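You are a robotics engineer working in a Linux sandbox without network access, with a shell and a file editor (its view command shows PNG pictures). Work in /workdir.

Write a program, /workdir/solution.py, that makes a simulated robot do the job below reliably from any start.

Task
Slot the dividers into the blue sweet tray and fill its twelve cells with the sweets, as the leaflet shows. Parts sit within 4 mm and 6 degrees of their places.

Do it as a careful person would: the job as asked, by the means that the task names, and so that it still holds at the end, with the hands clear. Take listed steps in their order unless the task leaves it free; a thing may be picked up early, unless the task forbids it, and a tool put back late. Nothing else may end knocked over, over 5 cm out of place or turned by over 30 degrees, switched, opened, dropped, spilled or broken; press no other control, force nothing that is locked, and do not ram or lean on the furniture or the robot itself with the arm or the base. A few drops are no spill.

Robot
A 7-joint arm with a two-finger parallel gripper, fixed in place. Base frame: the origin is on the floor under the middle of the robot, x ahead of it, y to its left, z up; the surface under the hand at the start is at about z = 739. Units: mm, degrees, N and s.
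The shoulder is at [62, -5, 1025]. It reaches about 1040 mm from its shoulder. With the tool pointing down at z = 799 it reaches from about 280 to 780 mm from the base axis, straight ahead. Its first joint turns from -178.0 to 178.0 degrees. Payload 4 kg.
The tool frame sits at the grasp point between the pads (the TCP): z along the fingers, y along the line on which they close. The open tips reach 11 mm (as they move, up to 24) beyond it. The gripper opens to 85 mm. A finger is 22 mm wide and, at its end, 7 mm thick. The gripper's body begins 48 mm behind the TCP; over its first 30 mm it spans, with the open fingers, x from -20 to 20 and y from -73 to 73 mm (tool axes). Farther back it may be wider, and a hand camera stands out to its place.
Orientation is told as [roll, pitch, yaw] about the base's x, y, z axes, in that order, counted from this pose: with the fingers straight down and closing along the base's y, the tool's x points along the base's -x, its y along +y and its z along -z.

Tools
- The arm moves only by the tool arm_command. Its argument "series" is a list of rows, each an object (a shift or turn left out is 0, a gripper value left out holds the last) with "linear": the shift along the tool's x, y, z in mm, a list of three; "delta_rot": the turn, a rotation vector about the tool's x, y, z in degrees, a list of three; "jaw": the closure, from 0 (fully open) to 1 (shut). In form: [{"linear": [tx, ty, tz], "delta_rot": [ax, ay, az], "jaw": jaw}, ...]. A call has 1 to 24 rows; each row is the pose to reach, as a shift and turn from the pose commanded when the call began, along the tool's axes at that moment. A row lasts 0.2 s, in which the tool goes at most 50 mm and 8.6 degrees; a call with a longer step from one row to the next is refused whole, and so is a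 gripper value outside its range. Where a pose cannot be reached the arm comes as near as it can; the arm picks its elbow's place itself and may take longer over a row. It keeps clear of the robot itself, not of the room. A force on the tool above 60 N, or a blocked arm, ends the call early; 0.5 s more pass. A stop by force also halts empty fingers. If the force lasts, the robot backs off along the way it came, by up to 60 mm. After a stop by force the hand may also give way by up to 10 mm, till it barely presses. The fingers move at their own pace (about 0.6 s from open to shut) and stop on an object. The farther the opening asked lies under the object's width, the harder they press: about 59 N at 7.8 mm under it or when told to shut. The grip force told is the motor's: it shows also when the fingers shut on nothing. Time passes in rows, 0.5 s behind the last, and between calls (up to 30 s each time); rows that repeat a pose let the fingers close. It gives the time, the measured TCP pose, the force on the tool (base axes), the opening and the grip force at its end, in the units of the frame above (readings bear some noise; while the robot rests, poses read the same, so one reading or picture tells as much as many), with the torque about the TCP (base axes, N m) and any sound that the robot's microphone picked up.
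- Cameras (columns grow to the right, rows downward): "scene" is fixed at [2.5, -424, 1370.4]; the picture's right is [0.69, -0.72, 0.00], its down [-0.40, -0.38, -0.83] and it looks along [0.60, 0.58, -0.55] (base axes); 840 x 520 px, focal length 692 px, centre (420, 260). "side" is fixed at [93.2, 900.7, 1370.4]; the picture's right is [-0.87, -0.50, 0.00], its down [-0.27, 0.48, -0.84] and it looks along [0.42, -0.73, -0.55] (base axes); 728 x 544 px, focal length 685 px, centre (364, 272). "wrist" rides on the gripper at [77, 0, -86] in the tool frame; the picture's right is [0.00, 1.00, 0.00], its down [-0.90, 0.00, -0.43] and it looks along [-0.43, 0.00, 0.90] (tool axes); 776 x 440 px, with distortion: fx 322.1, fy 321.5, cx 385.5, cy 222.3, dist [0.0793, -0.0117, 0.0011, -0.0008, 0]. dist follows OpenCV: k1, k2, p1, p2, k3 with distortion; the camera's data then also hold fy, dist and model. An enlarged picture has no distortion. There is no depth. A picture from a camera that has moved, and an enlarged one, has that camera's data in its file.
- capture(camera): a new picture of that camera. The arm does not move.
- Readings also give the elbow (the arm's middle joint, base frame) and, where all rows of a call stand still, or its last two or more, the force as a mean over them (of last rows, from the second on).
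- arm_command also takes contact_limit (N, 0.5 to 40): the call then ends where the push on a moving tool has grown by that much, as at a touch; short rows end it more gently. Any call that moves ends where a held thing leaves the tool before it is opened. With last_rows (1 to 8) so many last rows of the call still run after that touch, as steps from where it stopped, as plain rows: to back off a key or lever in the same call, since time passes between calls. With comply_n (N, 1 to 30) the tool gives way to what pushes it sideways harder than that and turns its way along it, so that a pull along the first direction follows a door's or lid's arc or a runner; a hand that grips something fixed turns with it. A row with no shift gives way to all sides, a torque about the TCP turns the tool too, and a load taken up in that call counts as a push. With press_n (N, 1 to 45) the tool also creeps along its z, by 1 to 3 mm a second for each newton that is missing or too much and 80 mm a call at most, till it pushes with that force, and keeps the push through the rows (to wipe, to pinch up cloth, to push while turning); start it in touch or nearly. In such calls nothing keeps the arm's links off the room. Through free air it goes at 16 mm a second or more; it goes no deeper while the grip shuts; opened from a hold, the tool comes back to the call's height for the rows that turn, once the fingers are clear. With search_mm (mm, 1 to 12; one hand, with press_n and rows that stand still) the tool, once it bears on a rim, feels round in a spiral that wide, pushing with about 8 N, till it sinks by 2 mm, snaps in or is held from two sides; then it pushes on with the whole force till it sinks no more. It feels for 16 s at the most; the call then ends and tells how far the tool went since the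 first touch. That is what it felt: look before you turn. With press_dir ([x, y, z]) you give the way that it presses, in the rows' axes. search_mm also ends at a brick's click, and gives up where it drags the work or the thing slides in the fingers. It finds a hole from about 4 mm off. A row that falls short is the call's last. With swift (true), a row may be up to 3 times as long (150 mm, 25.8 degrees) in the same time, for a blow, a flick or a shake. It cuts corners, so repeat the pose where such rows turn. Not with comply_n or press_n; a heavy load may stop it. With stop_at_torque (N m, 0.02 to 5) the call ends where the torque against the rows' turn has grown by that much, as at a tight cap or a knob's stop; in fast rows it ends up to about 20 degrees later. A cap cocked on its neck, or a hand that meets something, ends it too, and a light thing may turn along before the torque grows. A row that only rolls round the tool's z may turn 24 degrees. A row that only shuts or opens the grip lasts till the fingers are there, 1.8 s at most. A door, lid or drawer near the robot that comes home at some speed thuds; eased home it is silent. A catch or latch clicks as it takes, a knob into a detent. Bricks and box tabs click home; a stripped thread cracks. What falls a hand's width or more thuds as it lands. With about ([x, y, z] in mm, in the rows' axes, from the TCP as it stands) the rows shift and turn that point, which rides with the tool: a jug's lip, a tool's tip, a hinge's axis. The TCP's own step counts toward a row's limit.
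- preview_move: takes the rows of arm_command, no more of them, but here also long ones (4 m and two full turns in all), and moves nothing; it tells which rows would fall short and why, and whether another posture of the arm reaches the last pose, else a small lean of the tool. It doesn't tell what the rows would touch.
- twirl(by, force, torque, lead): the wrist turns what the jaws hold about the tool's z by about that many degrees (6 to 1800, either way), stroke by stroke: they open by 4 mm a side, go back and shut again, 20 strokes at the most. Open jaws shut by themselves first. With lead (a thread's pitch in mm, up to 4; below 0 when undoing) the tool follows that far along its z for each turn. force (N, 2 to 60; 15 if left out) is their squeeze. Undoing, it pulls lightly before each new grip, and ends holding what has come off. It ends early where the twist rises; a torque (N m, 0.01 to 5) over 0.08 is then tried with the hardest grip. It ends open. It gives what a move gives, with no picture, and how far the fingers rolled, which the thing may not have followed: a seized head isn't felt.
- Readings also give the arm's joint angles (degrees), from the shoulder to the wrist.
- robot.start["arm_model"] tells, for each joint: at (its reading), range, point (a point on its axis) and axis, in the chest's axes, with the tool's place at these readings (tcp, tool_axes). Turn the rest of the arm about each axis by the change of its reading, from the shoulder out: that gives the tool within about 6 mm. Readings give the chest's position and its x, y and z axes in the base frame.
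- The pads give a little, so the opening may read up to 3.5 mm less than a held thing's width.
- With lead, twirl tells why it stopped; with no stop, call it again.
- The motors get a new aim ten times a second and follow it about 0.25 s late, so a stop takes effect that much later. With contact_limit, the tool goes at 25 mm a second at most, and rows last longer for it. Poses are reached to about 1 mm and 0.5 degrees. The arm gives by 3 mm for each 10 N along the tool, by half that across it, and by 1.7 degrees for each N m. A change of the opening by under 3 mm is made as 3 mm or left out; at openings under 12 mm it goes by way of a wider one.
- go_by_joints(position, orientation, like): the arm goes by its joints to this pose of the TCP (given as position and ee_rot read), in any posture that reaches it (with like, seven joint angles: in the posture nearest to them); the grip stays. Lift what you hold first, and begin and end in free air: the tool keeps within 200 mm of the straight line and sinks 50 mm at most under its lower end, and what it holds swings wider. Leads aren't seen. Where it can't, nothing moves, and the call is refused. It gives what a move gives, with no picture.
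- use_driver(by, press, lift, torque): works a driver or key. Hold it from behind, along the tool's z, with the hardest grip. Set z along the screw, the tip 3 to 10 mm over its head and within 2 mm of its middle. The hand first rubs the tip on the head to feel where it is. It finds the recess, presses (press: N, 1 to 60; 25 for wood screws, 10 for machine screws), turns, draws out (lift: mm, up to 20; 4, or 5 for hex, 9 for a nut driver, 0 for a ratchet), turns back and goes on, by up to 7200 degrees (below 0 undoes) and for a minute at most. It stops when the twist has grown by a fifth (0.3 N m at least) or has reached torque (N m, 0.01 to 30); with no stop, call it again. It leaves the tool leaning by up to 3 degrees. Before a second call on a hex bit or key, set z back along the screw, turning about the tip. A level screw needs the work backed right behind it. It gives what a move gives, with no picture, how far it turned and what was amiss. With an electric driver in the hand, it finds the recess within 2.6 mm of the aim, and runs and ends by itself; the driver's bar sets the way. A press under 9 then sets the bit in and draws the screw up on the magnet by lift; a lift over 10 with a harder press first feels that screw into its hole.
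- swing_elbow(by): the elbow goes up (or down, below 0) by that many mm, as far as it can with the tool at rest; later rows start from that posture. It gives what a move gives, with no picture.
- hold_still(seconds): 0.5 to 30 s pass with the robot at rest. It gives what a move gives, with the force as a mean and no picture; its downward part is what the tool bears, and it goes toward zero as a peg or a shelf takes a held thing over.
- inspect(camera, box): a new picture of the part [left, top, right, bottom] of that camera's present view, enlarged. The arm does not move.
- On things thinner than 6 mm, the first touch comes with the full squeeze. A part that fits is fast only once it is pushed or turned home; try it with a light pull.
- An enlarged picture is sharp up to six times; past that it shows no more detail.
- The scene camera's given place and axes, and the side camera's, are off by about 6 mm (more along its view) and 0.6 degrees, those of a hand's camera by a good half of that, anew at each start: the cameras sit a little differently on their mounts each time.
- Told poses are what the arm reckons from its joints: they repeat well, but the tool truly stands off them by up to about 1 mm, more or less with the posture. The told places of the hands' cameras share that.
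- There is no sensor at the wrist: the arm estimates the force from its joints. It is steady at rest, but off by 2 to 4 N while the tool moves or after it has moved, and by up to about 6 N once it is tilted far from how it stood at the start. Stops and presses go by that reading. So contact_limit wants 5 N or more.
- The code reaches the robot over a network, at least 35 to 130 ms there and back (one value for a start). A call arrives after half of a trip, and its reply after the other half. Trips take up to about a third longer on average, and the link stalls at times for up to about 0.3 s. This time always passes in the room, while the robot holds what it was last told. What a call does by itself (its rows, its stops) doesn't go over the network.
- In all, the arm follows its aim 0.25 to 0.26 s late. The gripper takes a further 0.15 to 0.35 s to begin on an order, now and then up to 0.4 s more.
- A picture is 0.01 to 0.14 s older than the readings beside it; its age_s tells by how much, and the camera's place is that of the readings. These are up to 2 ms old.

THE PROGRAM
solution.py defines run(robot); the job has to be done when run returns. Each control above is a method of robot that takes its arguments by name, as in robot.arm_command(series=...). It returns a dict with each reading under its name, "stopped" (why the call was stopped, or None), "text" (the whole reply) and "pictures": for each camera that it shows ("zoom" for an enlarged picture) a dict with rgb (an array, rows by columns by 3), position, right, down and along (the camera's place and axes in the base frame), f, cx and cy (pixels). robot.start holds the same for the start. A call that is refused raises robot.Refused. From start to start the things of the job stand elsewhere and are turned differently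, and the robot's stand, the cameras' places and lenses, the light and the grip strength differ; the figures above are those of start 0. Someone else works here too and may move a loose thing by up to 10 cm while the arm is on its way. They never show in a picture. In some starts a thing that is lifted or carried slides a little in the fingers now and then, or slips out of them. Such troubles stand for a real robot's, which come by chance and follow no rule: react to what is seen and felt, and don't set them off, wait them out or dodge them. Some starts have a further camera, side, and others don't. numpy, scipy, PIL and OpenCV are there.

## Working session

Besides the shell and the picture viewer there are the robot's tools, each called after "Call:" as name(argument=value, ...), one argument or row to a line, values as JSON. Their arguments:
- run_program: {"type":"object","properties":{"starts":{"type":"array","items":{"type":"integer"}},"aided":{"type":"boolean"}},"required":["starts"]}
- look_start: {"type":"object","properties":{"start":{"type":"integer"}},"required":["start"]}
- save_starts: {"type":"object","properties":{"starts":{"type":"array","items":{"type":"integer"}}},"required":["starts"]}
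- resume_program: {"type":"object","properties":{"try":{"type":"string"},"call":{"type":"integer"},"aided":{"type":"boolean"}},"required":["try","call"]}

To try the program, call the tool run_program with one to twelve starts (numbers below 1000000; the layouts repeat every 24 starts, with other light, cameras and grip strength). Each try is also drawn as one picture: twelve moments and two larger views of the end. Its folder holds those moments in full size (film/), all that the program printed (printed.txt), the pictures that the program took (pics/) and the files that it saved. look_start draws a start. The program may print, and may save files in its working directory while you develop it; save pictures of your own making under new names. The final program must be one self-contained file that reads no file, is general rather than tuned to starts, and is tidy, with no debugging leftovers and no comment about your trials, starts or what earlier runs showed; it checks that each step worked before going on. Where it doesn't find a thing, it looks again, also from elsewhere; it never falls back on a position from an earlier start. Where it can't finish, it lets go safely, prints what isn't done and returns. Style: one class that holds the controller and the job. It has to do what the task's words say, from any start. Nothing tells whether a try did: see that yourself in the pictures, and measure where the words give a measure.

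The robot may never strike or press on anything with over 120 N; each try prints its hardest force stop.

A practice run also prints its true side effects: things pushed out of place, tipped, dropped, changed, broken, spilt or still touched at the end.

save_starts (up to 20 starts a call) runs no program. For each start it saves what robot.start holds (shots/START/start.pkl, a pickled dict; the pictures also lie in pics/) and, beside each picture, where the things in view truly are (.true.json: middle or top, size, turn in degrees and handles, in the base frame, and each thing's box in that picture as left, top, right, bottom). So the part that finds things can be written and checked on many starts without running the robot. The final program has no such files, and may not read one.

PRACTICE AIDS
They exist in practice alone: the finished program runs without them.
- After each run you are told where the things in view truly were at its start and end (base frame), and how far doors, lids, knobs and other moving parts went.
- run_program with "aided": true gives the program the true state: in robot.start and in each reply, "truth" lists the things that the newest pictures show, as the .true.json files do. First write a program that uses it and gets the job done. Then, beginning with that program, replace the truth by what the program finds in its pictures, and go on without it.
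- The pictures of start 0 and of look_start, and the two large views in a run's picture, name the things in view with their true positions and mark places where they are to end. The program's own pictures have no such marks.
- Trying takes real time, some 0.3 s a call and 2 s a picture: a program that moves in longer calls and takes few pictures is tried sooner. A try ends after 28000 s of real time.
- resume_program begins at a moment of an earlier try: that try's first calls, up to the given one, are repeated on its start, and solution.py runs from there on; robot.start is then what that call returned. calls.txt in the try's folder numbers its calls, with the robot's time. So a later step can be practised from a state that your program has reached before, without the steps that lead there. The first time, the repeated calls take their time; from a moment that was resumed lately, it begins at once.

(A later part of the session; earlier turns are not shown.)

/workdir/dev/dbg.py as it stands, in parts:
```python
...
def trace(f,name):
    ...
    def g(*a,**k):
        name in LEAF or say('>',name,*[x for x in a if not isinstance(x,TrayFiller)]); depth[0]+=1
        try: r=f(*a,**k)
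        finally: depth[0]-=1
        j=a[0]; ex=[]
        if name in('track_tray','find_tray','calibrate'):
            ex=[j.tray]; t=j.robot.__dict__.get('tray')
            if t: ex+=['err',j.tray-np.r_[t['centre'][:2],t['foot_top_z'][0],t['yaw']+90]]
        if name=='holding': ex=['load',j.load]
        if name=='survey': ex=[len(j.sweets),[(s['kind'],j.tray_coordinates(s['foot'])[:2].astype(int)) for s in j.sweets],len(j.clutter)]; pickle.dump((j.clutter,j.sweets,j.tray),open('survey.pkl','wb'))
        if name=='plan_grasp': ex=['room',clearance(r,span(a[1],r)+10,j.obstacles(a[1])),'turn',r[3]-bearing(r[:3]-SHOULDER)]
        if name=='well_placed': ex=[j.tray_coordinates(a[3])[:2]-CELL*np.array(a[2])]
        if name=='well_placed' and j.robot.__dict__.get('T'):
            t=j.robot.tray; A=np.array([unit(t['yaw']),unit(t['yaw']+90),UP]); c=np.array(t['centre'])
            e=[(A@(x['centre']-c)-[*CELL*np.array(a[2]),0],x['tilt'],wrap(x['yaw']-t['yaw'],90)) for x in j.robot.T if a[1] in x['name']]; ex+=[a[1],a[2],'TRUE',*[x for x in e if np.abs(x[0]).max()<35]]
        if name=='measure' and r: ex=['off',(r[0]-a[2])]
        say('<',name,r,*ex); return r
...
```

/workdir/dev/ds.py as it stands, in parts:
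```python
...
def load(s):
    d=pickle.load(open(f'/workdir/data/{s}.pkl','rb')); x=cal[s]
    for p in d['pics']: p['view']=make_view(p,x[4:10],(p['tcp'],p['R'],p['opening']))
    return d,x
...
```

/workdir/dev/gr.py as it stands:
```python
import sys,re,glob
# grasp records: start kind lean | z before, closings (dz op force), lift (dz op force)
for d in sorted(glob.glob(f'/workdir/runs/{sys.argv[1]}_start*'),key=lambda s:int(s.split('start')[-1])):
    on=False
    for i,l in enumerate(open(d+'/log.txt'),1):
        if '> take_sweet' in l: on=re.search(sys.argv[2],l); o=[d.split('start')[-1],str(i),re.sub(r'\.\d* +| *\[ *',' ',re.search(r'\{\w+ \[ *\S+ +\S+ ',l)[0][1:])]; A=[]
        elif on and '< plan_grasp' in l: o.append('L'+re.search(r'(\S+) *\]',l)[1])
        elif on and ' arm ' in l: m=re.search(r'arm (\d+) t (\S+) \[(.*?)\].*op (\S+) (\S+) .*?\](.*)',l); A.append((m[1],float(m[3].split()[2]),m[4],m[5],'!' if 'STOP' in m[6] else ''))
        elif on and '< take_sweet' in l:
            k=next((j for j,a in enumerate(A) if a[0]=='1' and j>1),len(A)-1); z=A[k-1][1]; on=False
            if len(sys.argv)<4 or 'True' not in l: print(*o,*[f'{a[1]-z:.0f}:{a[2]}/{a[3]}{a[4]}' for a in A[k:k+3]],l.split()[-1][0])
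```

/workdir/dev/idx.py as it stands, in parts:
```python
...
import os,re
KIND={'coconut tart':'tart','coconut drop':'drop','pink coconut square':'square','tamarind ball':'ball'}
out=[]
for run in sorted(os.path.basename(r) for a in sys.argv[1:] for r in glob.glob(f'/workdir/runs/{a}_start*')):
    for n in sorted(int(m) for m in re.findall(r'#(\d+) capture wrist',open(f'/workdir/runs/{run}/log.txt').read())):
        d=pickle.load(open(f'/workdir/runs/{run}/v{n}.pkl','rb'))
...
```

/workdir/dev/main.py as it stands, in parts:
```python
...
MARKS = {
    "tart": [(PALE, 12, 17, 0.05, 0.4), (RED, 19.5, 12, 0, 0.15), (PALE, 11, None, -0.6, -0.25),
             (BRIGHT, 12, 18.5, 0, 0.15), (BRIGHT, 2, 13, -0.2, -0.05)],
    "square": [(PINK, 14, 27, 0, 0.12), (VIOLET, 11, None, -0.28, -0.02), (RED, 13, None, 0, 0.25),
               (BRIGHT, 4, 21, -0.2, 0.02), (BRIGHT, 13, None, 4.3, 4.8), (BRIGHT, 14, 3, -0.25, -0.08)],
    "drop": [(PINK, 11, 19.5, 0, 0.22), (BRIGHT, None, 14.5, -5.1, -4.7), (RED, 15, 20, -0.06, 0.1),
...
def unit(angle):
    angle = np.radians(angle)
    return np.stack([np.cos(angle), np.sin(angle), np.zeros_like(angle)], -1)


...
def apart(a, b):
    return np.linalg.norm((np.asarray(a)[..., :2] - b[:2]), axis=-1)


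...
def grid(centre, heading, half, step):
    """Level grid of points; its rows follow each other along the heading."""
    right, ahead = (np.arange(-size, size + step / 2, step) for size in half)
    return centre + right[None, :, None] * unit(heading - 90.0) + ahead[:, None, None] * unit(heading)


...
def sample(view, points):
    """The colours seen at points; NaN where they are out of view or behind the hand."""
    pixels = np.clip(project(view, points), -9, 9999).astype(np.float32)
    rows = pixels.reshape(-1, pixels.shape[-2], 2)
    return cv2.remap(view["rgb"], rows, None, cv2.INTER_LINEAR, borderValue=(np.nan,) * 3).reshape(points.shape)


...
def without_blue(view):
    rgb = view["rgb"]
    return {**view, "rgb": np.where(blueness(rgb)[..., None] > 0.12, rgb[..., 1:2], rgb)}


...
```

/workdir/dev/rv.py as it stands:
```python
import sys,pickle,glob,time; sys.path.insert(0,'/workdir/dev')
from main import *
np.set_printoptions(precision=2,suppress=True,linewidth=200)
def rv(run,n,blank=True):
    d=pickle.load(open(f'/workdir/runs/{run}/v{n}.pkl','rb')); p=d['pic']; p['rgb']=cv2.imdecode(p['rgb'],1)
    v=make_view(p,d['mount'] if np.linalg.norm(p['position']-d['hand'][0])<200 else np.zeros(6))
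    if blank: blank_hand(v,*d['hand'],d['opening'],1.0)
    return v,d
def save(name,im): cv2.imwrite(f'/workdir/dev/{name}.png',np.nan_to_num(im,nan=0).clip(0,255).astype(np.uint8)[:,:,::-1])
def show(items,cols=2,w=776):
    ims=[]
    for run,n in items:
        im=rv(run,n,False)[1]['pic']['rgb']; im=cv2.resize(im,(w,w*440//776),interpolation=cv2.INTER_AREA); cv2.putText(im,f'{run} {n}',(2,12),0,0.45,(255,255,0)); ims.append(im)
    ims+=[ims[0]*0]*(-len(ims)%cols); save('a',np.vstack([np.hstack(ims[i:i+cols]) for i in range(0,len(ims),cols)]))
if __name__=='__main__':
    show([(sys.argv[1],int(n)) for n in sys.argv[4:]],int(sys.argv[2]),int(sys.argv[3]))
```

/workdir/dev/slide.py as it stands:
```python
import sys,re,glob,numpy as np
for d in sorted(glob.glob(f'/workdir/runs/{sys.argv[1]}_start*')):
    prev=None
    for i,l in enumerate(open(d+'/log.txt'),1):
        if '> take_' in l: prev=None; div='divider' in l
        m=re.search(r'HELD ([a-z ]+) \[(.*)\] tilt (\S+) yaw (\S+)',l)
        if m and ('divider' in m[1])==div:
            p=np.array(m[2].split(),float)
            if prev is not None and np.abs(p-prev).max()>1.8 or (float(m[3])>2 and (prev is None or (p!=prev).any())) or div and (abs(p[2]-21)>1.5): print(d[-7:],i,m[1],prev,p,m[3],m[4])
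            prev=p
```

```bash
cd /workdir; python dev/ev.py 021 | sed 's/T([^)]*)/T/g; s/|[12][48] p[-0-9.]* //g' | cut -c1-520; for s in 19 20 23; do grep -n "left the" -B2 runs/021_start$s/log.txt | sed 's/  */ /g' | cut -c1-150; ls runs/021_start$s/v*.pkl | sed 's/.*v//; s/.pkl//' | sort -n | tail -6 | xargs; done
```

```text
start12 take_p SHORT[calibrat]@16 survey SHORT[survey]@206 SHORT[survey]@209 SHORT[survey]@212 SHORT[survey]@221 |ta T |ta T |ta SHORT[settle]@360 T |ta T |sq T |sq T |sq T |sq FAIL@595 |dr T |dr SHORT[choose_s]@644 T |ba T |ba nottaken@745 survey SHORT[survey]@764 SHORT[settle]@814 T SHORT[find_tra]@824
start13 take_p SHORT[calibrat]@18 |24 SHORT[find_div]@28 p1.62 |18 SHORT[take_div]@105 p1.16 |18 SHORT[find_div]@138 SHORT[take_div]@143 p1.24 |18 SHORT[find_div]@176 SHORT[take_div]@181 p1.13 survey SHORT[survey]@212 |ta T |ta LEFT[take_swe]@299 nottaken@307 survey LEFT[take_swe]@350 nottaken@358 survey T |ta LEFT[take_swe]@447 nottaken@455 survey SHORT[survey]@473 LEFT[take_swe]@499 nottaken@507 survey gone@539 survey T |ta SHORT[choose_s]@610 T |sq T |sq T |sq T |sq SHORT[settle]@831 T |dr T |dr T |ba T |ba T
start14 take_p SHORT[calibrat]@16 |24 SHORT[find_div]@26 SHORT[take_div]@31 p0.22 |18 SHORT[take_div]@140 SHORT[press_ho]@159 p0.01 |18 SHORT[take_div]@178 p-0.1 survey SHORT[survey]@209 |ta nottaken@247 survey SHORT[survey]@266 LEFT[take_swe]@292 nottaken@301 survey T |ta SHORT[settle]@410 T |ta T |ta T |sq T |sq T |sq SHORT[choose_s]@610 T |sq T |dr T |dr T |ba T |ba SHORT[settle]@875 T
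start15 take_p SHORT[calibrat]@16 |24 SHORT[find_div]@26 p0.61 |24 SHORT[take_div]@67 p0.51 |18 SHORT[find_div]@100 SHORT[take_div]@105 p0.40 |18 SHORT[find_div]@138 SHORT[take_div]@143 p0.60 |18 SHORT[find_div]@176 SHORT[take_div]@181 SHORT[press_ho]@200 p0.70 survey SHORT[survey]@217 SHORT[survey]@220 SHORT[survey]@229 |ta T |ta T |ta T |ta LEFT[take_swe]@391 T |sq T |sq T |sq T |sq T |dr T |dr T |ba T |ba T
start16 take_p SHORT[calibrat]@12 SHORT[calibrat]@17 |18 SHORT[take_div]@103 LEFT[take_div]@107 p0.18 |18 SHORT[find_div]@147 p0.08 |18 SHORT[find_div]@184 p0.18 survey SHORT[survey]@223 SHORT[survey]@226 SHORT[survey]@235 |ta LEFT[take_swe]@261 LEFT[take_swe]@262 T |ta SHORT[choose_s]@296 T |ta set_do set_do LEFT[take_swe]@406 T |ta SHORT[choose_s]@445 SHORT[take_swe]@452 nottaken@464 survey T |sq SHORT[choose_s]@541 T |sq T |sq SHORT[choose_s]@634 SHORT[take_swe]@641 T |sq T |dr T |dr T |ba SHORT[choose_s]@819 T 
start17 take_p SHORT[calibrat]@16 |24 SHORT[find_div]@26 p0.60 |24 SHORT[find_div]@63 p0.30 |18 SHORT[take_div]@104 p0.70 |18 SHORT[take_div]@177 p0.60 survey SHORT[survey]@208 SHORT[survey]@223 |ta LEFT[take_swe]@250 nottaken@259 survey LEFT[take_swe]@302 nottaken@306 survey T |ta T |ta nottaken@443 survey SHORT[survey]@453 SHORT[survey]@462 T |ta nottaken@538 survey SHORT[survey]@560 nottaken@586 survey nottaken@633 survey nottaken@680 survey SHORT[survey]@690 SHORT[survey]@699 nottaken@729 survey nottaken@776 su
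start18 take_p SHORT[calibrat]@12 SHORT[calibrat]@17 |24 SHORT[find_div]@27 p1.06 survey SHORT[survey]@220 |ta LEFT[take_swe]@247 nottaken@256 survey T |ta T |ta SHORT[choose_s]@378 T |ta LEFT[take_swe]@438 T |sq T |sq T |sq set_do T |sq gone@640 survey gone@668 survey SHORT[survey]@684 gone@697 survey SHORT[survey]@717 gone@726 survey gone@754 survey SHORT[survey]@758 SHORT[survey]@761 SHORT[survey]@764 gone@785 survey SHORT[survey]@789 SHORT[survey]@792 SHORT[survey]@795 SHORT[survey]@806 gone@817 survey gone@845
start19 take_p SHORT[calibrat]@16 |24 SHORT[find_div]@26 SHORT[take_div]@31 p0.15 |24 SHORT[find_div]@64 SHORT[take_div]@69 p-0.1 |18 SHORT[take_div]@106 p-0.0 |18 SHORT[find_div]@139 SHORT[take_div]@144 p-0.0 |18 SHORT[find_div]@177 SHORT[take_div]@182 LEFT[take_div]@186 SHORT[find_div]@196 SHORT[press_ho]@201 p-2.8 SHORT[find_div]@209 SHORT[press_ho]@214 p-2.8 SHORT[find_div]@222 SHORT[press_ho]@227 p-3.0
start20 take_p SHORT[calibrat]@16 |24 SHORT[find_div]@26 p1.4 |24 LEFT[take_div]@70
start21 take_p SHORT[calibrat]@16 |24 SHORT[find_div]@62 SHORT[take_div]@67 p0.15 |18 SHORT[take_div]@104 p-0.0 |18 SHORT[find_div]@137 SHORT[take_div]@142 p0.04 |18 SHORT[find_div]@175 SHORT[take_div]@180 p-0.0 survey SHORT[survey]@211 SHORT[survey]@216 SHORT[survey]@219 SHORT[survey]@228 |ta T |ta LEFT[take_swe]@301 T |ta SHORT[choose_s]@335 SHORT[settle]@372 T |ta T |sq SHORT[choose_s]@429 T |sq SHORT[take_swe]@482 T |sq T |sq T |dr T |dr T |ba T |ba T SHORT[find_tra]@795
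start22 take_p SHORT[calibrat]@16 |24 SHORT[find_div]@26 SHORT[take_div]@31 p0.45 |18 SHORT[take_div]@104 p0.65 survey SHORT[survey]@219 |ta T |ta T |ta LEFT[take_swe]@337 nottaken@341 survey T |ta T |sq T |sq T |sq SHORT[settle]@596 T |sq T |dr T |dr T |ba T |ba T
start23 take_p SHORT[calibrat]@12 SHORT[calibrat]@17 |24 SHORT[find_div]@27 p-0.1 |24 LEFT[take_div]@71 p-3.0 SHORT[find_div]@92 p-0.2 p-2.7
184- #100 arm 2 t 198.7 [410.2 300.1 773.7] F [-0.2 -0.6 1.5] op 16.3 0.1 j [ 43 40 0 107 11 29 -58] 
185- #101 arm 1 t 199.9 [410.2 300. 773.9] F [-0.3 -0.6 1.7] op 2.4 47.4 j [ 43 40 0 107 11 29 -58] 
186: #102 arm 5 t 201.6 [410.8 300.4 818.6] F [-0.3 -1.9 -1.6] op 0 42.8 j [ 42 35 -1 105 10 36 -56] STOP stopped in row 5: the held thing left the to
107 110 116 119 125 128
68- #38 arm 2 t 73.1 [562.7 169.3 777.8] F [-0.1 0.9 -1.2] op 15.6 0.2 j [16 47 -3 87 3 44 54] 
69- #39 arm 1 t 74.4 [562.7 169.3 777.7] F [ 0. 1. -1.3] op 2.5 67.9 j [16 47 -3 87 3 44 54] 
70: #40 arm 5 t 75.9 [562.5 168.7 823.2] F [ 0.5 0. -2.2] op 0 59.0 j [15 43 -4 86 3 50 54] STOP stopped in row 5: the held thing left the too
34 36 43 45 47 49
69- #39 arm 2 t 76.3 [519.9 60.8 775.2] F [ 1.7 0.3 -0.2] op 16.1 0 j [ 5 41 -2 102 2 35 69] 
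70- #40 arm 1 t 77.7 [520. 60.8 775.3] F [ 1.8 0.2 -0.3] op 2.5 70.0 j [ 5 41 -2 102 2 35 69] 
71: #41 arm 5 t 79.2 [520.3 60.5 820.6] F [ 0.3 -0.9 -0.3] op 0 57.2 j [ 5 37 -3 100 3 42 69] STOP stopped in row 5: the held thing left the too
46 48 53 56 61 63
```

```bash
cd /workdir; grep -h "SHORT" runs/021_start*/log.txt | awk '{print $2}' | sort | uniq -c; grep -B1 " swi " runs/021_start15/log.txt | sed 's/  */ /g' | cut -c1-230 | head -9; cd dev; python -c "
from rv import *
show([('021_start19',107),('021_start19',110),('021_start20',43),('021_start20',47),('021_start23',46),('021_start23',48)],2,640)
"
```

```text
    141 swi
 #10 capture wrist
 #11 swi 0 t 25.8 [588.5 283.7 873.5] F [ 0.7 -0.9 1.2] op 85.1 0.1 j [ 1 51 -12 76 -38 60 113] SHORT out of reach, approached as far as the arm can: row 1
--
 < spot_rack [403.6 275.7 763.9 18.9]
 #16 swi 0 t 34.1 [345.9 326.9 947. ] F [-0.4 1. 1.9] op 85.1 0 j [ 87 16 35 113 6 38 -48] SHORT out of reach, approached as far as the arm can: row 1
--
 < find_divider ([430.7 285.1 763.9] 108.8)
 #37 swi 0 t 73.3 [443.6 247.7 890.1] F [0.8 1.2 1.2] op 85.1 0 j [ 4 32 -16 102 -21 48 104] SHORT out of reach, approached as far as the arm can: row 1
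--
```

View /workdir/dev/a.png

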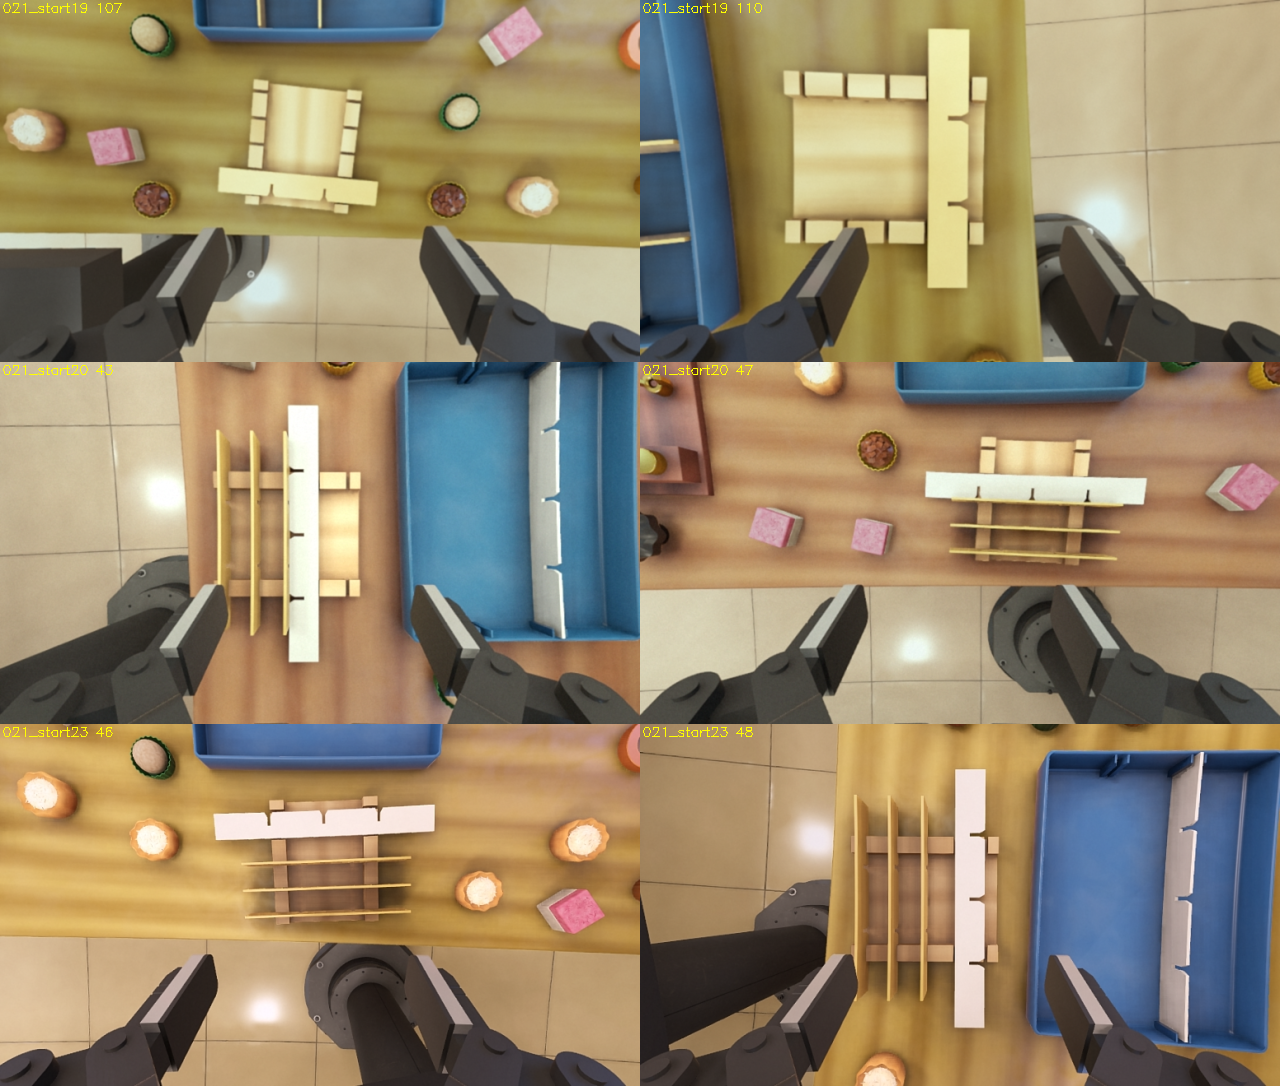

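```bash
cd /workdir; sed -i 's/for a in A\[k:k+3\]/for a in A[k+1:k+6]/' dev/gr.py; python dev/gr.py 021 'tart' | awk '{$3="";$4="";$5=""; print}' | sed 's/  */ /g; s/ -\?0:/ /g' | paste -d'|' - - ; python dev/slide.py 021 | grep -v divider | cut -c1-110
```

```text
12 239 L15. 44.3/0 39.6/1 42:39.6/1 T|12 285 L10. 44.3/0.1 1:40.3/0.1 43:40.3/1 T
12 328 L25. 44.3/0.1 1:40.0/0.4 42:40.0/0.5 T|12 375 L0. 44.3/0.1 39.2/1.3 42:39.2/0.3 T
13 244 L30. 1:44.4/0.1 1:40.0/1.4 43:39.6/1.2 T|13 290 L10. 44.4/0 39.6/4.3 8:41.6/2.2! 42:40.7/0 F
13 341 L5. 44.4/0 39.2/3.3 8:40.7/0.2! 42:41.2/0 F|13 392 L5. 44.0/0.1 41.6/0.6 42:41.6/0.9 T
13 438 L10. 44.4/0.1 41.6/7 22:40.5/0! 42:40.7/0.2 F|13 490 L5. 44.4/0 1:39.6/4.7 13:41.2/0! 42:41.2/0 F
13 571 L10. 44.0/0.1 41.6/0.4 42:41.6/0.8 T|13 615 L10. 44.4/0 40.0/1.8 43:39.6/1.6 T
14 241 L30. F|14 283 L20. 44.5/0.1 2:32.3/2.5 7:41.1/0! 42:41.1/0.1 F
14 335 L15. 43.9/0.1 41.1/0.4 43:41.1/0.4 T|14 381 L20. 43.9/0.1 41.1/0.4 43:41.1/0.7 T
14 425 L20. 43.9/0 1:41.1/0.1 42:41.1/0.4 T|14 471 L0. 43.9/0 41.1/0.4 44:41.1/0.8 T
15 247 L20. 44.5/0.2 1:39.7/1.5 43:39.7/1 T|15 293 L10. 1:44.2/0.4 1:41.3/0.9 43:41.3/0.5 T
15 336 L10. 44.5/0 41.6/1.2 42:41.6/0.2 T|15 382 L0. 44.5/0.1 45.4/2.2 6:41.6/0.7! 41:41.6/0.5 T
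16 253 L10. 44.4/0.1 -1:41.2/1.3! -1:41.6/1.3! 42:41.6/1.3 T|16 301 L10. 44.8/0.1 41.2/0.8 42:41.2/0.4 T
16 345 L5. 44.0/0.1 41.2/1.2 42:41.2/0.8 T|16 371 L10. 44.0/0.1 41.6/1 42:41.6/1.4 T
16 397 L0. 44.0/0.1 -1:44.8/0 6:41.2/1.3! 42:41.2/1 T|
start12 393 coconut tart [-1.2 -0.3 20.1] [-0.3  0.  22.3] 3 -44.7
start12 401 coconut tart [-0.3  0.  22.3] [-1.2  0.1 22.2] 3 -44.8
start16 705 pink coconut square [-2.4 -0.5 29.7] [-3.4 -0.6 31.7] 1 0.258
start16 843 tamarind ball [-3.5 -0.5 18.5] [-3.2 -1.1 18.6] 3 36.2
start16 851 tamarind ball [-3.2 -1.1 18.6] [-3.6 -0.8 18.3] 3 36.3Traceback (most recent call last):
  File "/workdir/dev/gr.py", line 8, in <module>
    elif on and ' arm ' in l: m=re.search(r'arm (\d+) t (\S+) \[(.*?)\].*op (\S+) (\S+) .*?\](.*)',l); A.append((m[1],float(m[3].split()[2]),m[4],m[5],'!' if 'STOP' in m[6] else ''))
                                                                                                                 ~^^^
TypeError: 'NoneType' object is not subscriptable
```

```bash
cd /workdir; dev/L 021 17 524 539 200; sed -n 294,306p runs/021_start13/log.txt | sed 's/  */ /g' | cut -c1-100; sed -n 288,293p runs/021_start14/log.txt | sed 's/  */ /g' | cut -c1-100;  sed -n 387,392p runs/021_start15/log.txt | sed 's/  */ /g' | cut -c1-100; grep "< survey" runs/021_start18/log.txt | head -2 | cut -c1-400; dev/L 021 12 586 595
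```

```text
 < choose_sweet {tart [508. 703.7 748.7] 0}
 > take_sweet {tart [508. 703.7 748.7] 0} (1.5 -1)
 < plan_grasp [504.3 697.3 782.5 60. 25.] room 27.0 turn 2.51
 #308 arm 6 [504.5 697. 811.3] F [0.5 0.1 -1.5] op 54.0 0.1 j [57 68 0 36 -1 49 3] 
 #309 arm 7 [504.9 697.3 782.] F [0.9 1.5 -0.5] op 54.0 0.1 j [57 70 0 37 -1 46 3] 
 #310 cap
 < measure ([507.7 704. 748.7] 0) off [-0.3 0.4 0.]
 #311 arm 1 [504.7 697.5 781.9] F [0.7 -0.1 -1.6] op 48.0 0.1 j [57 71 0 36 -1 47 3] 
 #312 arm 1 [504.7 697.5 781.9] F [0.7 -0.2 -1.6] op 44.0 0 j [57 71 0 36 -1 47 3] 
 #313 arm 1 [504.7 697.5 781.9] F [0.7 -0.1 -1.7] op 41.2 0 j [57 71 0 36 -1 47 3] 
 #314 arm 6 [504.5 696.9 824.] F [0.9 -0.2 -1.3] op 41.2 0 j [56 68 0 35 -1 51 3] 
 #315 cap
 < measure None
 < holding False load None
 < take_sweet False
 #316 arm 1 [504.6 696.9 824.1] F [0.8 -0.1 -1.3] op 53.2 0.1 j [56 68 0 35 -1 51 3] 
 #162 capture wrist
 < measure ([622.3 -54.7 737.6] 0) off [-0.1 0.1 0. ]
 #163 arm 1 t 268.8 [620.3 -56.7 771.3] F [ 0.5 -1.3 2. ] op 47.2 0.1 j [-13 47 -5 90 -3 34 42] 
 #164 arm 1 t 270.1 [620.3 -56.7 771.2] F [ 0.4 -1.2 2.1] op 44.4 0 j [-13 47 -5 90 -3 34 42] 
 #165 arm 1 t 271.3 [620.4 -56.8 771.7] F [ 0.5 -1.1 2.6] op 39.6 4.3 j [-12 47 -5 90 -3 34 42] 
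 #166 arm 6 t 272.0 [620.6 -56.9 779. ] F [-0.3 -0.3 3.8] op 41.6 2.2 j [-12 46 -5 90 -3 35 42] STOP
 #167 capture wrist
 < measure ([626.2 -53.8 745.2] 0) off [2.9 1.7 0. ]
 < holding True load [-0.3 0. 35.5]
 #168 arm 6 t 273.9 [620.1 -56.6 813.3] F [-1.4 -0.3 0.6] op 40.7 0 j [-12 43 -5 89 -3 39 41] 
 #169 capture wrist
 < measure None
 < holding False load None
 < measure ([578.3 625.8 730.2] 0) off [ 0.4 -0.4 0. ]
 #174 arm 1 t 297.8 [573.9 622.1 764.2] F [-1.6 -4. 0.3] op 47.3 0.1 j [ 49 73 -7 34 11 52 -10] 
 #175 arm 1 t 299.1 [573.8 622.1 764.2] F [-1.7 -4. 0.2] op 44.5 0.1 j [ 49 73 -7 34 11 52 -10] 
 #176 arm 1 t 300.5 [573.9 622. 765.8] F [-1.6 -4.1 1.6] op 32.3 2.5 j [ 49 73 -7 34 11 53 -10] 
 #177 arm 6 t 301.2 [574. 622.1 771.7] F [-1.1 -4. -1. ] op 41.1 0 j [ 49 72 -7 34 11 53 -10] STOP s
 #178 capture wrist
 < measure ([397.7 111.9 731. ] 0) off [-0.2 -0.1 0. ]
 #204 arm 1 t 323.8 [397.3 112.1 764.4] F [1.2 0.5 1.2] op 47.4 0.3 j [ 26 35 11 124 -19 22 15] 
 #205 arm 1 t 325.0 [397.3 112.1 764.4] F [1.2 0.5 1.2] op 44.5 0.1 j [ 26 35 11 124 -19 22 15] 
 #206 arm 1 t 326.3 [397.3 112.1 764. ] F [0.6 0. 0.6] op 45.4 2.2 j [ 26 35 11 124 -19 22 15] 
 #207 arm 6 t 326.8 [397.3 111.9 770.3] F [-0.2 0.4 0.2] op 41.6 0.7 j [ 27 34 12 124 -18 22 15] STO
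 #208 capture wrist
< survey None 10 ((ball [292 -62]) (ball [-223   50]) (tart [-205 -168]) (tart [ 175 -178]) (tart [-252  -79]) (tart [ 135 -255]) (drop [-290   93]) (drop [197 -86]) (square [-192 -262]) (square [306   0])) 13667
 < survey None 10 ((ball [292 -62]) (ball [-222   50]) (tart [ 175 -177]) (tart [-252  -78]) (tart [-205 -166]) (tart [ 135 -255]) (drop [-290   94]) (drop [196 -86]) (square [-192 -261]) (square [305   0])) 13523
 < measure ([594.7 77.1 754.3] -2.34) off [0.6 -0. 0.]
 #283 arm 1 [591.3 77.4 797.8] F [0.5 0.1 2.1] op 39.2 0.3 j [4 42 -8 97 14 32 -23] 
 #284 arm 4 [590.8 77.2 820.] F [-0.3 0.7 0.7] op 39.2 0.1 j [3 39 -9 96 14 35 -23] 
 < put_sweet True
 > settle square (0.5 -1)
 #285 arm 6 [542. 79.7 847.5] F [0.3 0. -0.7] op 85.3 0 j [6 30 -6 110 15 25 -27] 
 #286 cap
 < track_tray True [656.6 104.8 746.1 -2.4] err [1.6 -1.2 -1.9 -0.4]
FAIL a square does not sit in the middle of its cell
```

```bash
cd /workdir/dev; cat > t_mk.py <<'E'
from rv import *
import re,os
from multiprocessing import Pool
KIND={'coconut tart':'tart','coconut drop':'drop','pink coconut square':'square','tamarind ball':'ball'}
# rectified crops of sweets in survey / look_down views -> data/marks.pkl
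def one(d):
    out=[]; ctx=[]
    for l in open(d+'/log.txt'):
        s=l.split()
        if s[:1]==['>']: ctx.append(s[1])
        if s[:1]==['<'] and s[1] in ctx: ctx=ctx[:len(ctx)-1-ctx[::-1].index(s[1])]
        if s[:1]==['FAIL']: ctx=[]
        m=re.search(r'#(\d+) capture wrist',l)
        if m and ctx[-1:] in(['survey'],['settle'],['choose_sweet']):
            v,dd=rv(d.split('/')[-1],int(m[1])); t=dd['tray']
            if ctx[-1]=='survey' and len(ctx)>1: continue
            for x in dd['truth']:
                p=np.r_[x['centre'][:2],x['foot_top_z'][0]+20]
                if x['name'] in KIND and x['tilt']<8 and apart(p,v['eye'])<(200 if ctx[-1]=='survey' else 50):
                    im=sample(v,grid(p,0.,(40,40),1.0))
                    if not np.isnan(im[12:-12,12:-12]).any(): out.append((d.split('/')[-1],int(m[1]),KIND[x['name']],ctx[-1],apart(p,v['eye']),im.astype(np.float16)))
    return out
if __name__=='__main__':
    R=sum(Pool(8).map(one,[r for a in sys.argv[1:] for r in sorted(glob.glob(f'/workdir/runs/{a}_start*'))]),[]); pickle.dump(R,open('/workdir/data/marks.pkl','wb')); print(len(R))
E
python t_mk.py 019 021; cat > t_mk2.py <<'E'
from rv import *
R=pickle.load(open('/workdir/data/marks.pkl','rb'))
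def marks(im,kind,ctx):
    im=im.astype(np.float32)
    if ctx=='settle': im=without_blue({'rgb':im})['rgb']
    im=cv2.GaussianBlur(np.log(im+8),(3,3),0.8); o=[]
    for colour,r,r2,lo,hi in MARKS[kind]:
        ch=im@np.float32(colour)
        ring=lambda r:0 if r is None else np.stack([ch[i-3:i+4,j-3:j+4] for i,j in 40+np.round(r*unit(np.arange(0,360,22.5))[:,:2]).astype(int)],-1)
        o.append((np.sort(ring(r)-ring(r2),-1)[...,1:6].mean(-1)-lo)/(hi-lo))
    o=np.array(o).reshape(len(o),-1); return o[:,np.nan_to_num(o.min(0)).argmax()]
if __name__=='__main__':
  ims=[]
  for k in MARKS:
    S=sorted([(marks(r[5],k,r[3]),r) for r in R if r[2]==k],key=lambda s:s[0].min()); print(k,len(S),np.mean([s[0].min()<0.7 for s in S]).round(3)); seen=set()
    for m,r in S:
        if (r[0],r[3]) not in seen and m.min()<0.7 and len(seen)<8: seen.add((r[0],r[3])); print(' ',*r[:2],r[3],int(r[4]),m); ims.append(cv2.resize(r[5].astype(np.float32),None,fx=2,fy=2))
  ims+=[ims[0]*0]*(-len(ims)%8); save('a',np.vstack([np.hstack(ims[i:i+8]) for i in range(0,len(ims),8)]))
E
python t_mk2.py
```

```text
1008
tart 311 0.01
  021_start13 331 choose_sweet 2 [0.49 0.26 1.68 1.02 1.34]
  021_start18 121 survey 102 [0.8  0.56 1.69 1.21 1.34]
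  019_start0 121 survey 101 [0.96 0.69 1.7  1.31 1.35]
square 400 0.095
  021_start18 126 survey 77 [0.36 1.12 1.03 1.16 2.12 1.22]
  019_start4 551 choose_sweet 4 [0.38 1.45 0.4  1.21 2.42 1.3 ]
  021_start12 129 survey 53 [0.7  0.8  0.43 1.27 2.28 1.2 ]
  021_start12 286 settle 4 [0.45 0.8  0.74 1.76 1.91 1.22]
  019_start0 211 choose_sweet 5 [2.15 1.11 0.47 0.92 2.29 0.94]
  021_start13 134 survey 123 [0.54 1.51 0.5  1.05 2.29 0.51]
  021_start18 272 choose_sweet 6 [0.53 1.09 0.8  1.37 2.01 1.27]
  019_start0 115 survey 87 [2.27 1.12 0.63 1.   2.29 1.22]
drop 99 0.0
ball 198 0.0
```

View /workdir/dev/a.png

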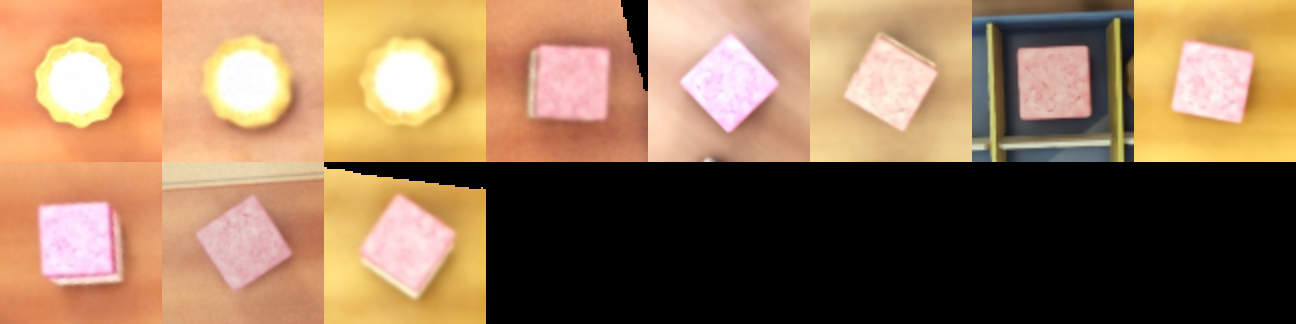

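Call:
save_starts(
  starts=[100,101,102,103,104,105,106,107,108,109,110,111,112,113,114,115,116,117,118,119],
)

```text
shots/100: start.pkl, pics/000_scene.true.json, pics/000_wrist.true.json, pics/000_side.true.json
shots/101: start.pkl, pics/000_scene.true.json, pics/000_wrist.true.json, pics/000_side.true.json
shots/102: start.pkl, pics/000_scene.true.json, pics/000_wrist.true.json, pics/000_side.true.json
shots/103: start.pkl, pics/000_scene.true.json, pics/000_wrist.true.json, pics/000_side.true.json
shots/104: start.pkl, pics/000_scene.true.json, pics/000_wrist.true.json, pics/000_side.true.json
shots/105: start.pkl, pics/000_scene.true.json, pics/000_wrist.true.json, pics/000_side.true.json
shots/106: start.pkl, pics/000_scene.true.json, pics/000_wrist.true.json, pics/000_side.true.json
shots/107: start.pkl, pics/000_scene.true.json, pics/000_wrist.true.json, pics/000_side.true.json
shots/108: start.pkl, pics/000_scene.true.json, pics/000_wrist.true.json, pics/000_side.true.json
shots/109: start.pkl, pics/000_scene.true.json, pics/000_wrist.true.json, pics/000_side.true.json
shots/110: start.pkl, pics/000_scene.true.json, pics/000_wrist.true.json, pics/000_side.true.json
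shots/111: start.pkl, pics/000_scene.true.json, pics/000_wrist.true.json, pics/000_side.true.json
shots/112: start.pkl, pics/000_scene.true.json, pics/000_wrist.true.json, pics/000_side.true.json
shots/113: start.pkl, pics/000_scene.true.json, pics/000_wrist.true.json, pics/000_side.true.json
shots/114: start.pkl, pics/000_scene.true.json, pics/000_wrist.true.json, pics/000_side.true.json
shots/115: start.pkl, pics/000_scene.true.json, pics/000_wrist.true.json, pics/000_side.true.json
shots/116: start.pkl, pics/000_scene.true.json, pics/000_wrist.true.json, pics/000_side.true.json
shots/117: start.pkl, pics/000_scene.true.json, pics/000_wrist.true.json, pics/000_side.true.json
shots/118: start.pkl, pics/000_scene.true.json, pics/000_wrist.true.json, pics/000_side.true.json
shots/119: start.pkl, pics/000_scene.true.json, pics/000_wrist.true.json, pics/000_side.true.json
```

Call:
save_starts(
  starts=[120,121,122,123,124,125,126,127,128,129,130,131,132,133,134,135,136,137,138,139],
)

```text
shots/120: start.pkl, pics/000_scene.true.json, pics/000_wrist.true.json, pics/000_side.true.json
shots/121: start.pkl, pics/000_scene.true.json, pics/000_wrist.true.json, pics/000_side.true.json
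shots/122: start.pkl, pics/000_scene.true.json, pics/000_wrist.true.json, pics/000_side.true.json
shots/123: start.pkl, pics/000_scene.true.json, pics/000_wrist.true.json, pics/000_side.true.json
shots/124: start.pkl, pics/000_scene.true.json, pics/000_wrist.true.json, pics/000_side.true.json
shots/125: start.pkl, pics/000_scene.true.json, pics/000_wrist.true.json, pics/000_side.true.json
shots/126: start.pkl, pics/000_scene.true.json, pics/000_wrist.true.json, pics/000_side.true.json
shots/127: start.pkl, pics/000_scene.true.json, pics/000_wrist.true.json, pics/000_side.true.json
shots/128: start.pkl, pics/000_scene.true.json, pics/000_wrist.true.json, pics/000_side.true.json
shots/129: start.pkl, pics/000_scene.true.json, pics/000_wrist.true.json, pics/000_side.true.json
shots/130: start.pkl, pics/000_scene.true.json, pics/000_wrist.true.json, pics/000_side.true.json
shots/131: start.pkl, pics/000_scene.true.json, pics/000_wrist.true.json, pics/000_side.true.json
shots/132: start.pkl, pics/000_scene.true.json, pics/000_wrist.true.json, pics/000_side.true.json
shots/133: start.pkl, pics/000_scene.true.json, pics/000_wrist.true.json, pics/000_side.true.json
shots/134: start.pkl, pics/000_scene.true.json, pics/000_wrist.true.json, pics/000_side.true.json
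shots/135: start.pkl, pics/000_scene.true.json, pics/000_wrist.true.json, pics/000_side.true.json
shots/136: start.pkl, pics/000_scene.true.json, pics/000_wrist.true.json, pics/000_side.true.json
shots/137: start.pkl, pics/000_scene.true.json, pics/000_wrist.true.json, pics/000_side.true.json
shots/138: start.pkl, pics/000_scene.true.json, pics/000_wrist.true.json, pics/000_side.true.json
shots/139: start.pkl, pics/000_scene.true.json, pics/000_wrist.true.json, pics/000_side.true.json
```

Call:
save_starts(
  starts=[140,141,142,143,144,145,146,147,148,149,150,151,152,153,154,155,156,157,158,159],
)

```text
shots/140: start.pkl, pics/000_scene.true.json, pics/000_wrist.true.json, pics/000_side.true.json
shots/141: start.pkl, pics/000_scene.true.json, pics/000_wrist.true.json, pics/000_side.true.json
shots/142: start.pkl, pics/000_scene.true.json, pics/000_wrist.true.json, pics/000_side.true.json
shots/143: start.pkl, pics/000_scene.true.json, pics/000_wrist.true.json, pics/000_side.true.json
shots/144: start.pkl, pics/000_scene.true.json, pics/000_wrist.true.json, pics/000_side.true.json
shots/145: start.pkl, pics/000_scene.true.json, pics/000_wrist.true.json, pics/000_side.true.json
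shots/146: start.pkl, pics/000_scene.true.json, pics/000_wrist.true.json, pics/000_side.true.json
shots/147: start.pkl, pics/000_scene.true.json, pics/000_wrist.true.json, pics/000_side.true.json
shots/148: start.pkl, pics/000_scene.true.json, pics/000_wrist.true.json, pics/000_side.true.json
shots/149: start.pkl, pics/000_scene.true.json, pics/000_wrist.true.json, pics/000_side.true.json
shots/150: start.pkl, pics/000_scene.true.json, pics/000_wrist.true.json, pics/000_side.true.json
shots/151: start.pkl, pics/000_scene.true.json, pics/000_wrist.true.json, pics/000_side.true.json
shots/152: start.pkl, pics/000_scene.true.json, pics/000_wrist.true.json, pics/000_side.true.json
shots/153: start.pkl, pics/000_scene.true.json, pics/000_wrist.true.json, pics/000_side.true.json
shots/154: start.pkl, pics/000_scene.true.json, pics/000_wrist.true.json, pics/000_side.true.json
shots/155: start.pkl, pics/000_scene.true.json, pics/000_wrist.true.json, pics/000_side.true.json
shots/156: start.pkl, pics/000_scene.true.json, pics/000_wrist.true.json, pics/000_side.true.json
shots/157: start.pkl, pics/000_scene.true.json, pics/000_wrist.true.json, pics/000_side.true.json
shots/158: start.pkl, pics/000_scene.true.json, pics/000_wrist.true.json, pics/000_side.true.json
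shots/159: start.pkl, pics/000_scene.true.json, pics/000_wrist.true.json, pics/000_side.true.json
```

Call:
save_starts(
  starts=[160,161,162,163,164,165,166,167,168,169,170,171,172,173,174,175,176,177,178,179],
)

```text
shots/160: start.pkl, pics/000_scene.true.json, pics/000_wrist.true.json, pics/000_side.true.json
shots/161: start.pkl, pics/000_scene.true.json, pics/000_wrist.true.json, pics/000_side.true.json
shots/162: start.pkl, pics/000_scene.true.json, pics/000_wrist.true.json, pics/000_side.true.json
shots/163: start.pkl, pics/000_scene.true.json, pics/000_wrist.true.json, pics/000_side.true.json
shots/164: start.pkl, pics/000_scene.true.json, pics/000_wrist.true.json, pics/000_side.true.json
shots/165: start.pkl, pics/000_scene.true.json, pics/000_wrist.true.json, pics/000_side.true.json
shots/166: start.pkl, pics/000_scene.true.json, pics/000_wrist.true.json, pics/000_side.true.json
shots/167: start.pkl, pics/000_scene.true.json, pics/000_wrist.true.json, pics/000_side.true.json
shots/168: start.pkl, pics/000_scene.true.json, pics/000_wrist.true.json, pics/000_side.true.json
shots/169: start.pkl, pics/000_scene.true.json, pics/000_wrist.true.json, pics/000_side.true.json
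shots/170: start.pkl, pics/000_scene.true.json, pics/000_wrist.true.json, pics/000_side.true.json
shots/171: start.pkl, pics/000_scene.true.json, pics/000_wrist.true.json, pics/000_side.true.json
shots/172: start.pkl, pics/000_scene.true.json, pics/000_wrist.true.json, pics/000_side.true.json
shots/173: start.pkl, pics/000_scene.true.json, pics/000_wrist.true.json, pics/000_side.true.json
shots/174: start.pkl, pics/000_scene.true.json, pics/000_wrist.true.json, pics/000_side.true.json
shots/175: start.pkl, pics/000_scene.true.json, pics/000_wrist.true.json, pics/000_side.true.json
shots/176: start.pkl, pics/000_scene.true.json, pics/000_wrist.true.json, pics/000_side.true.json
shots/177: start.pkl, pics/000_scene.true.json, pics/000_wrist.true.json, pics/000_side.true.json
shots/178: start.pkl, pics/000_scene.true.json, pics/000_wrist.true.json, pics/000_side.true.json
shots/179: start.pkl, pics/000_scene.true.json, pics/000_wrist.true.json, pics/000_side.true.json
```

Call:
save_starts(
  starts=[180,181,182,183,184,185,186,187,188,189,190,191,192,193,194,195,196,197,198,199],
)

```text
shots/180: start.pkl, pics/000_scene.true.json, pics/000_wrist.true.json, pics/000_side.true.json
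shots/181: start.pkl, pics/000_scene.true.json, pics/000_wrist.true.json, pics/000_side.true.json
shots/182: start.pkl, pics/000_scene.true.json, pics/000_wrist.true.json, pics/000_side.true.json
shots/183: start.pkl, pics/000_scene.true.json, pics/000_wrist.true.json, pics/000_side.true.json
shots/184: start.pkl, pics/000_scene.true.json, pics/000_wrist.true.json, pics/000_side.true.json
shots/185: start.pkl, pics/000_scene.true.json, pics/000_wrist.true.json, pics/000_side.true.json
shots/186: start.pkl, pics/000_scene.true.json, pics/000_wrist.true.json, pics/000_side.true.json
shots/187: start.pkl, pics/000_scene.true.json, pics/000_wrist.true.json, pics/000_side.true.json
shots/188: start.pkl, pics/000_scene.true.json, pics/000_wrist.true.json, pics/000_side.true.json
shots/189: start.pkl, pics/000_scene.true.json, pics/000_wrist.true.json, pics/000_side.true.json
shots/190: start.pkl, pics/000_scene.true.json, pics/000_wrist.true.json, pics/000_side.true.json
shots/191: start.pkl, pics/000_scene.true.json, pics/000_wrist.true.json, pics/000_side.true.json
shots/192: start.pkl, pics/000_scene.true.json, pics/000_wrist.true.json, pics/000_side.true.json
shots/193: start.pkl, pics/000_scene.true.json, pics/000_wrist.true.json, pics/000_side.true.json
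shots/194: start.pkl, pics/000_scene.true.json, pics/000_wrist.true.json, pics/000_side.true.json
shots/195: start.pkl, pics/000_scene.true.json, pics/000_wrist.true.json, pics/000_side.true.json
shots/196: start.pkl, pics/000_scene.true.json, pics/000_wrist.true.json, pics/000_side.true.json
shots/197: start.pkl, pics/000_scene.true.json, pics/000_wrist.true.json, pics/000_side.true.json
shots/198: start.pkl, pics/000_scene.true.json, pics/000_wrist.true.json, pics/000_side.true.json
shots/199: start.pkl, pics/000_scene.true.json, pics/000_wrist.true.json, pics/000_side.true.json
```

```bash
cd /workdir; ls shots/100 shots/100/pics; head -c 700 shots/100/pics/*wrist.true.json; nproc; df -h /workdir | tail -1
```

```text
shots/100:
pics
start.pkl

shots/100/pics:
000_scene.json
000_scene.png
000_scene.true.json
000_side.json
000_side.png
000_side.true.json
000_wrist.json
000_wrist.png
000_wrist.true.json
{"time_s": 0.0, "things": [{"name": "blue sweet tray", "centre": [654.0, 291.0, 749.0], "size": [250.0, 189.0, 30.0], "yaw": -62.0, "tilt": 0, "foot_top_z": [734.0, 764.0], "box": [541, 141, 802, 370]}, {"name": "long divider", "centre": [500.0, 222.0, 753.0], "size": [242.0, 2.0, 28.0], "yaw": -56.0, "tilt": 0, "foot_top_z": [739.0, 767.0], "box": [537, 51, 802, 206]}, {"name": "long divider", "centre": [524.0, 238.0, 753.0], "size": [242.0, 2.0, 28.0], "yaw": -56.0, "tilt": 0, "foot_top_z": [739.0, 767.0], "box": [547, 85, 801, 229]}, {"name": "short divider", "centre": [427.0, 173.0, 753.0], "size": [181.0, 2.0, 28.0], "yaw": -56.0, "tilt": 0, "foot_top_z": [739.0, 767.0], "box": [532, -12
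/dev/vda        252G  9.0G   73G  11% /
```

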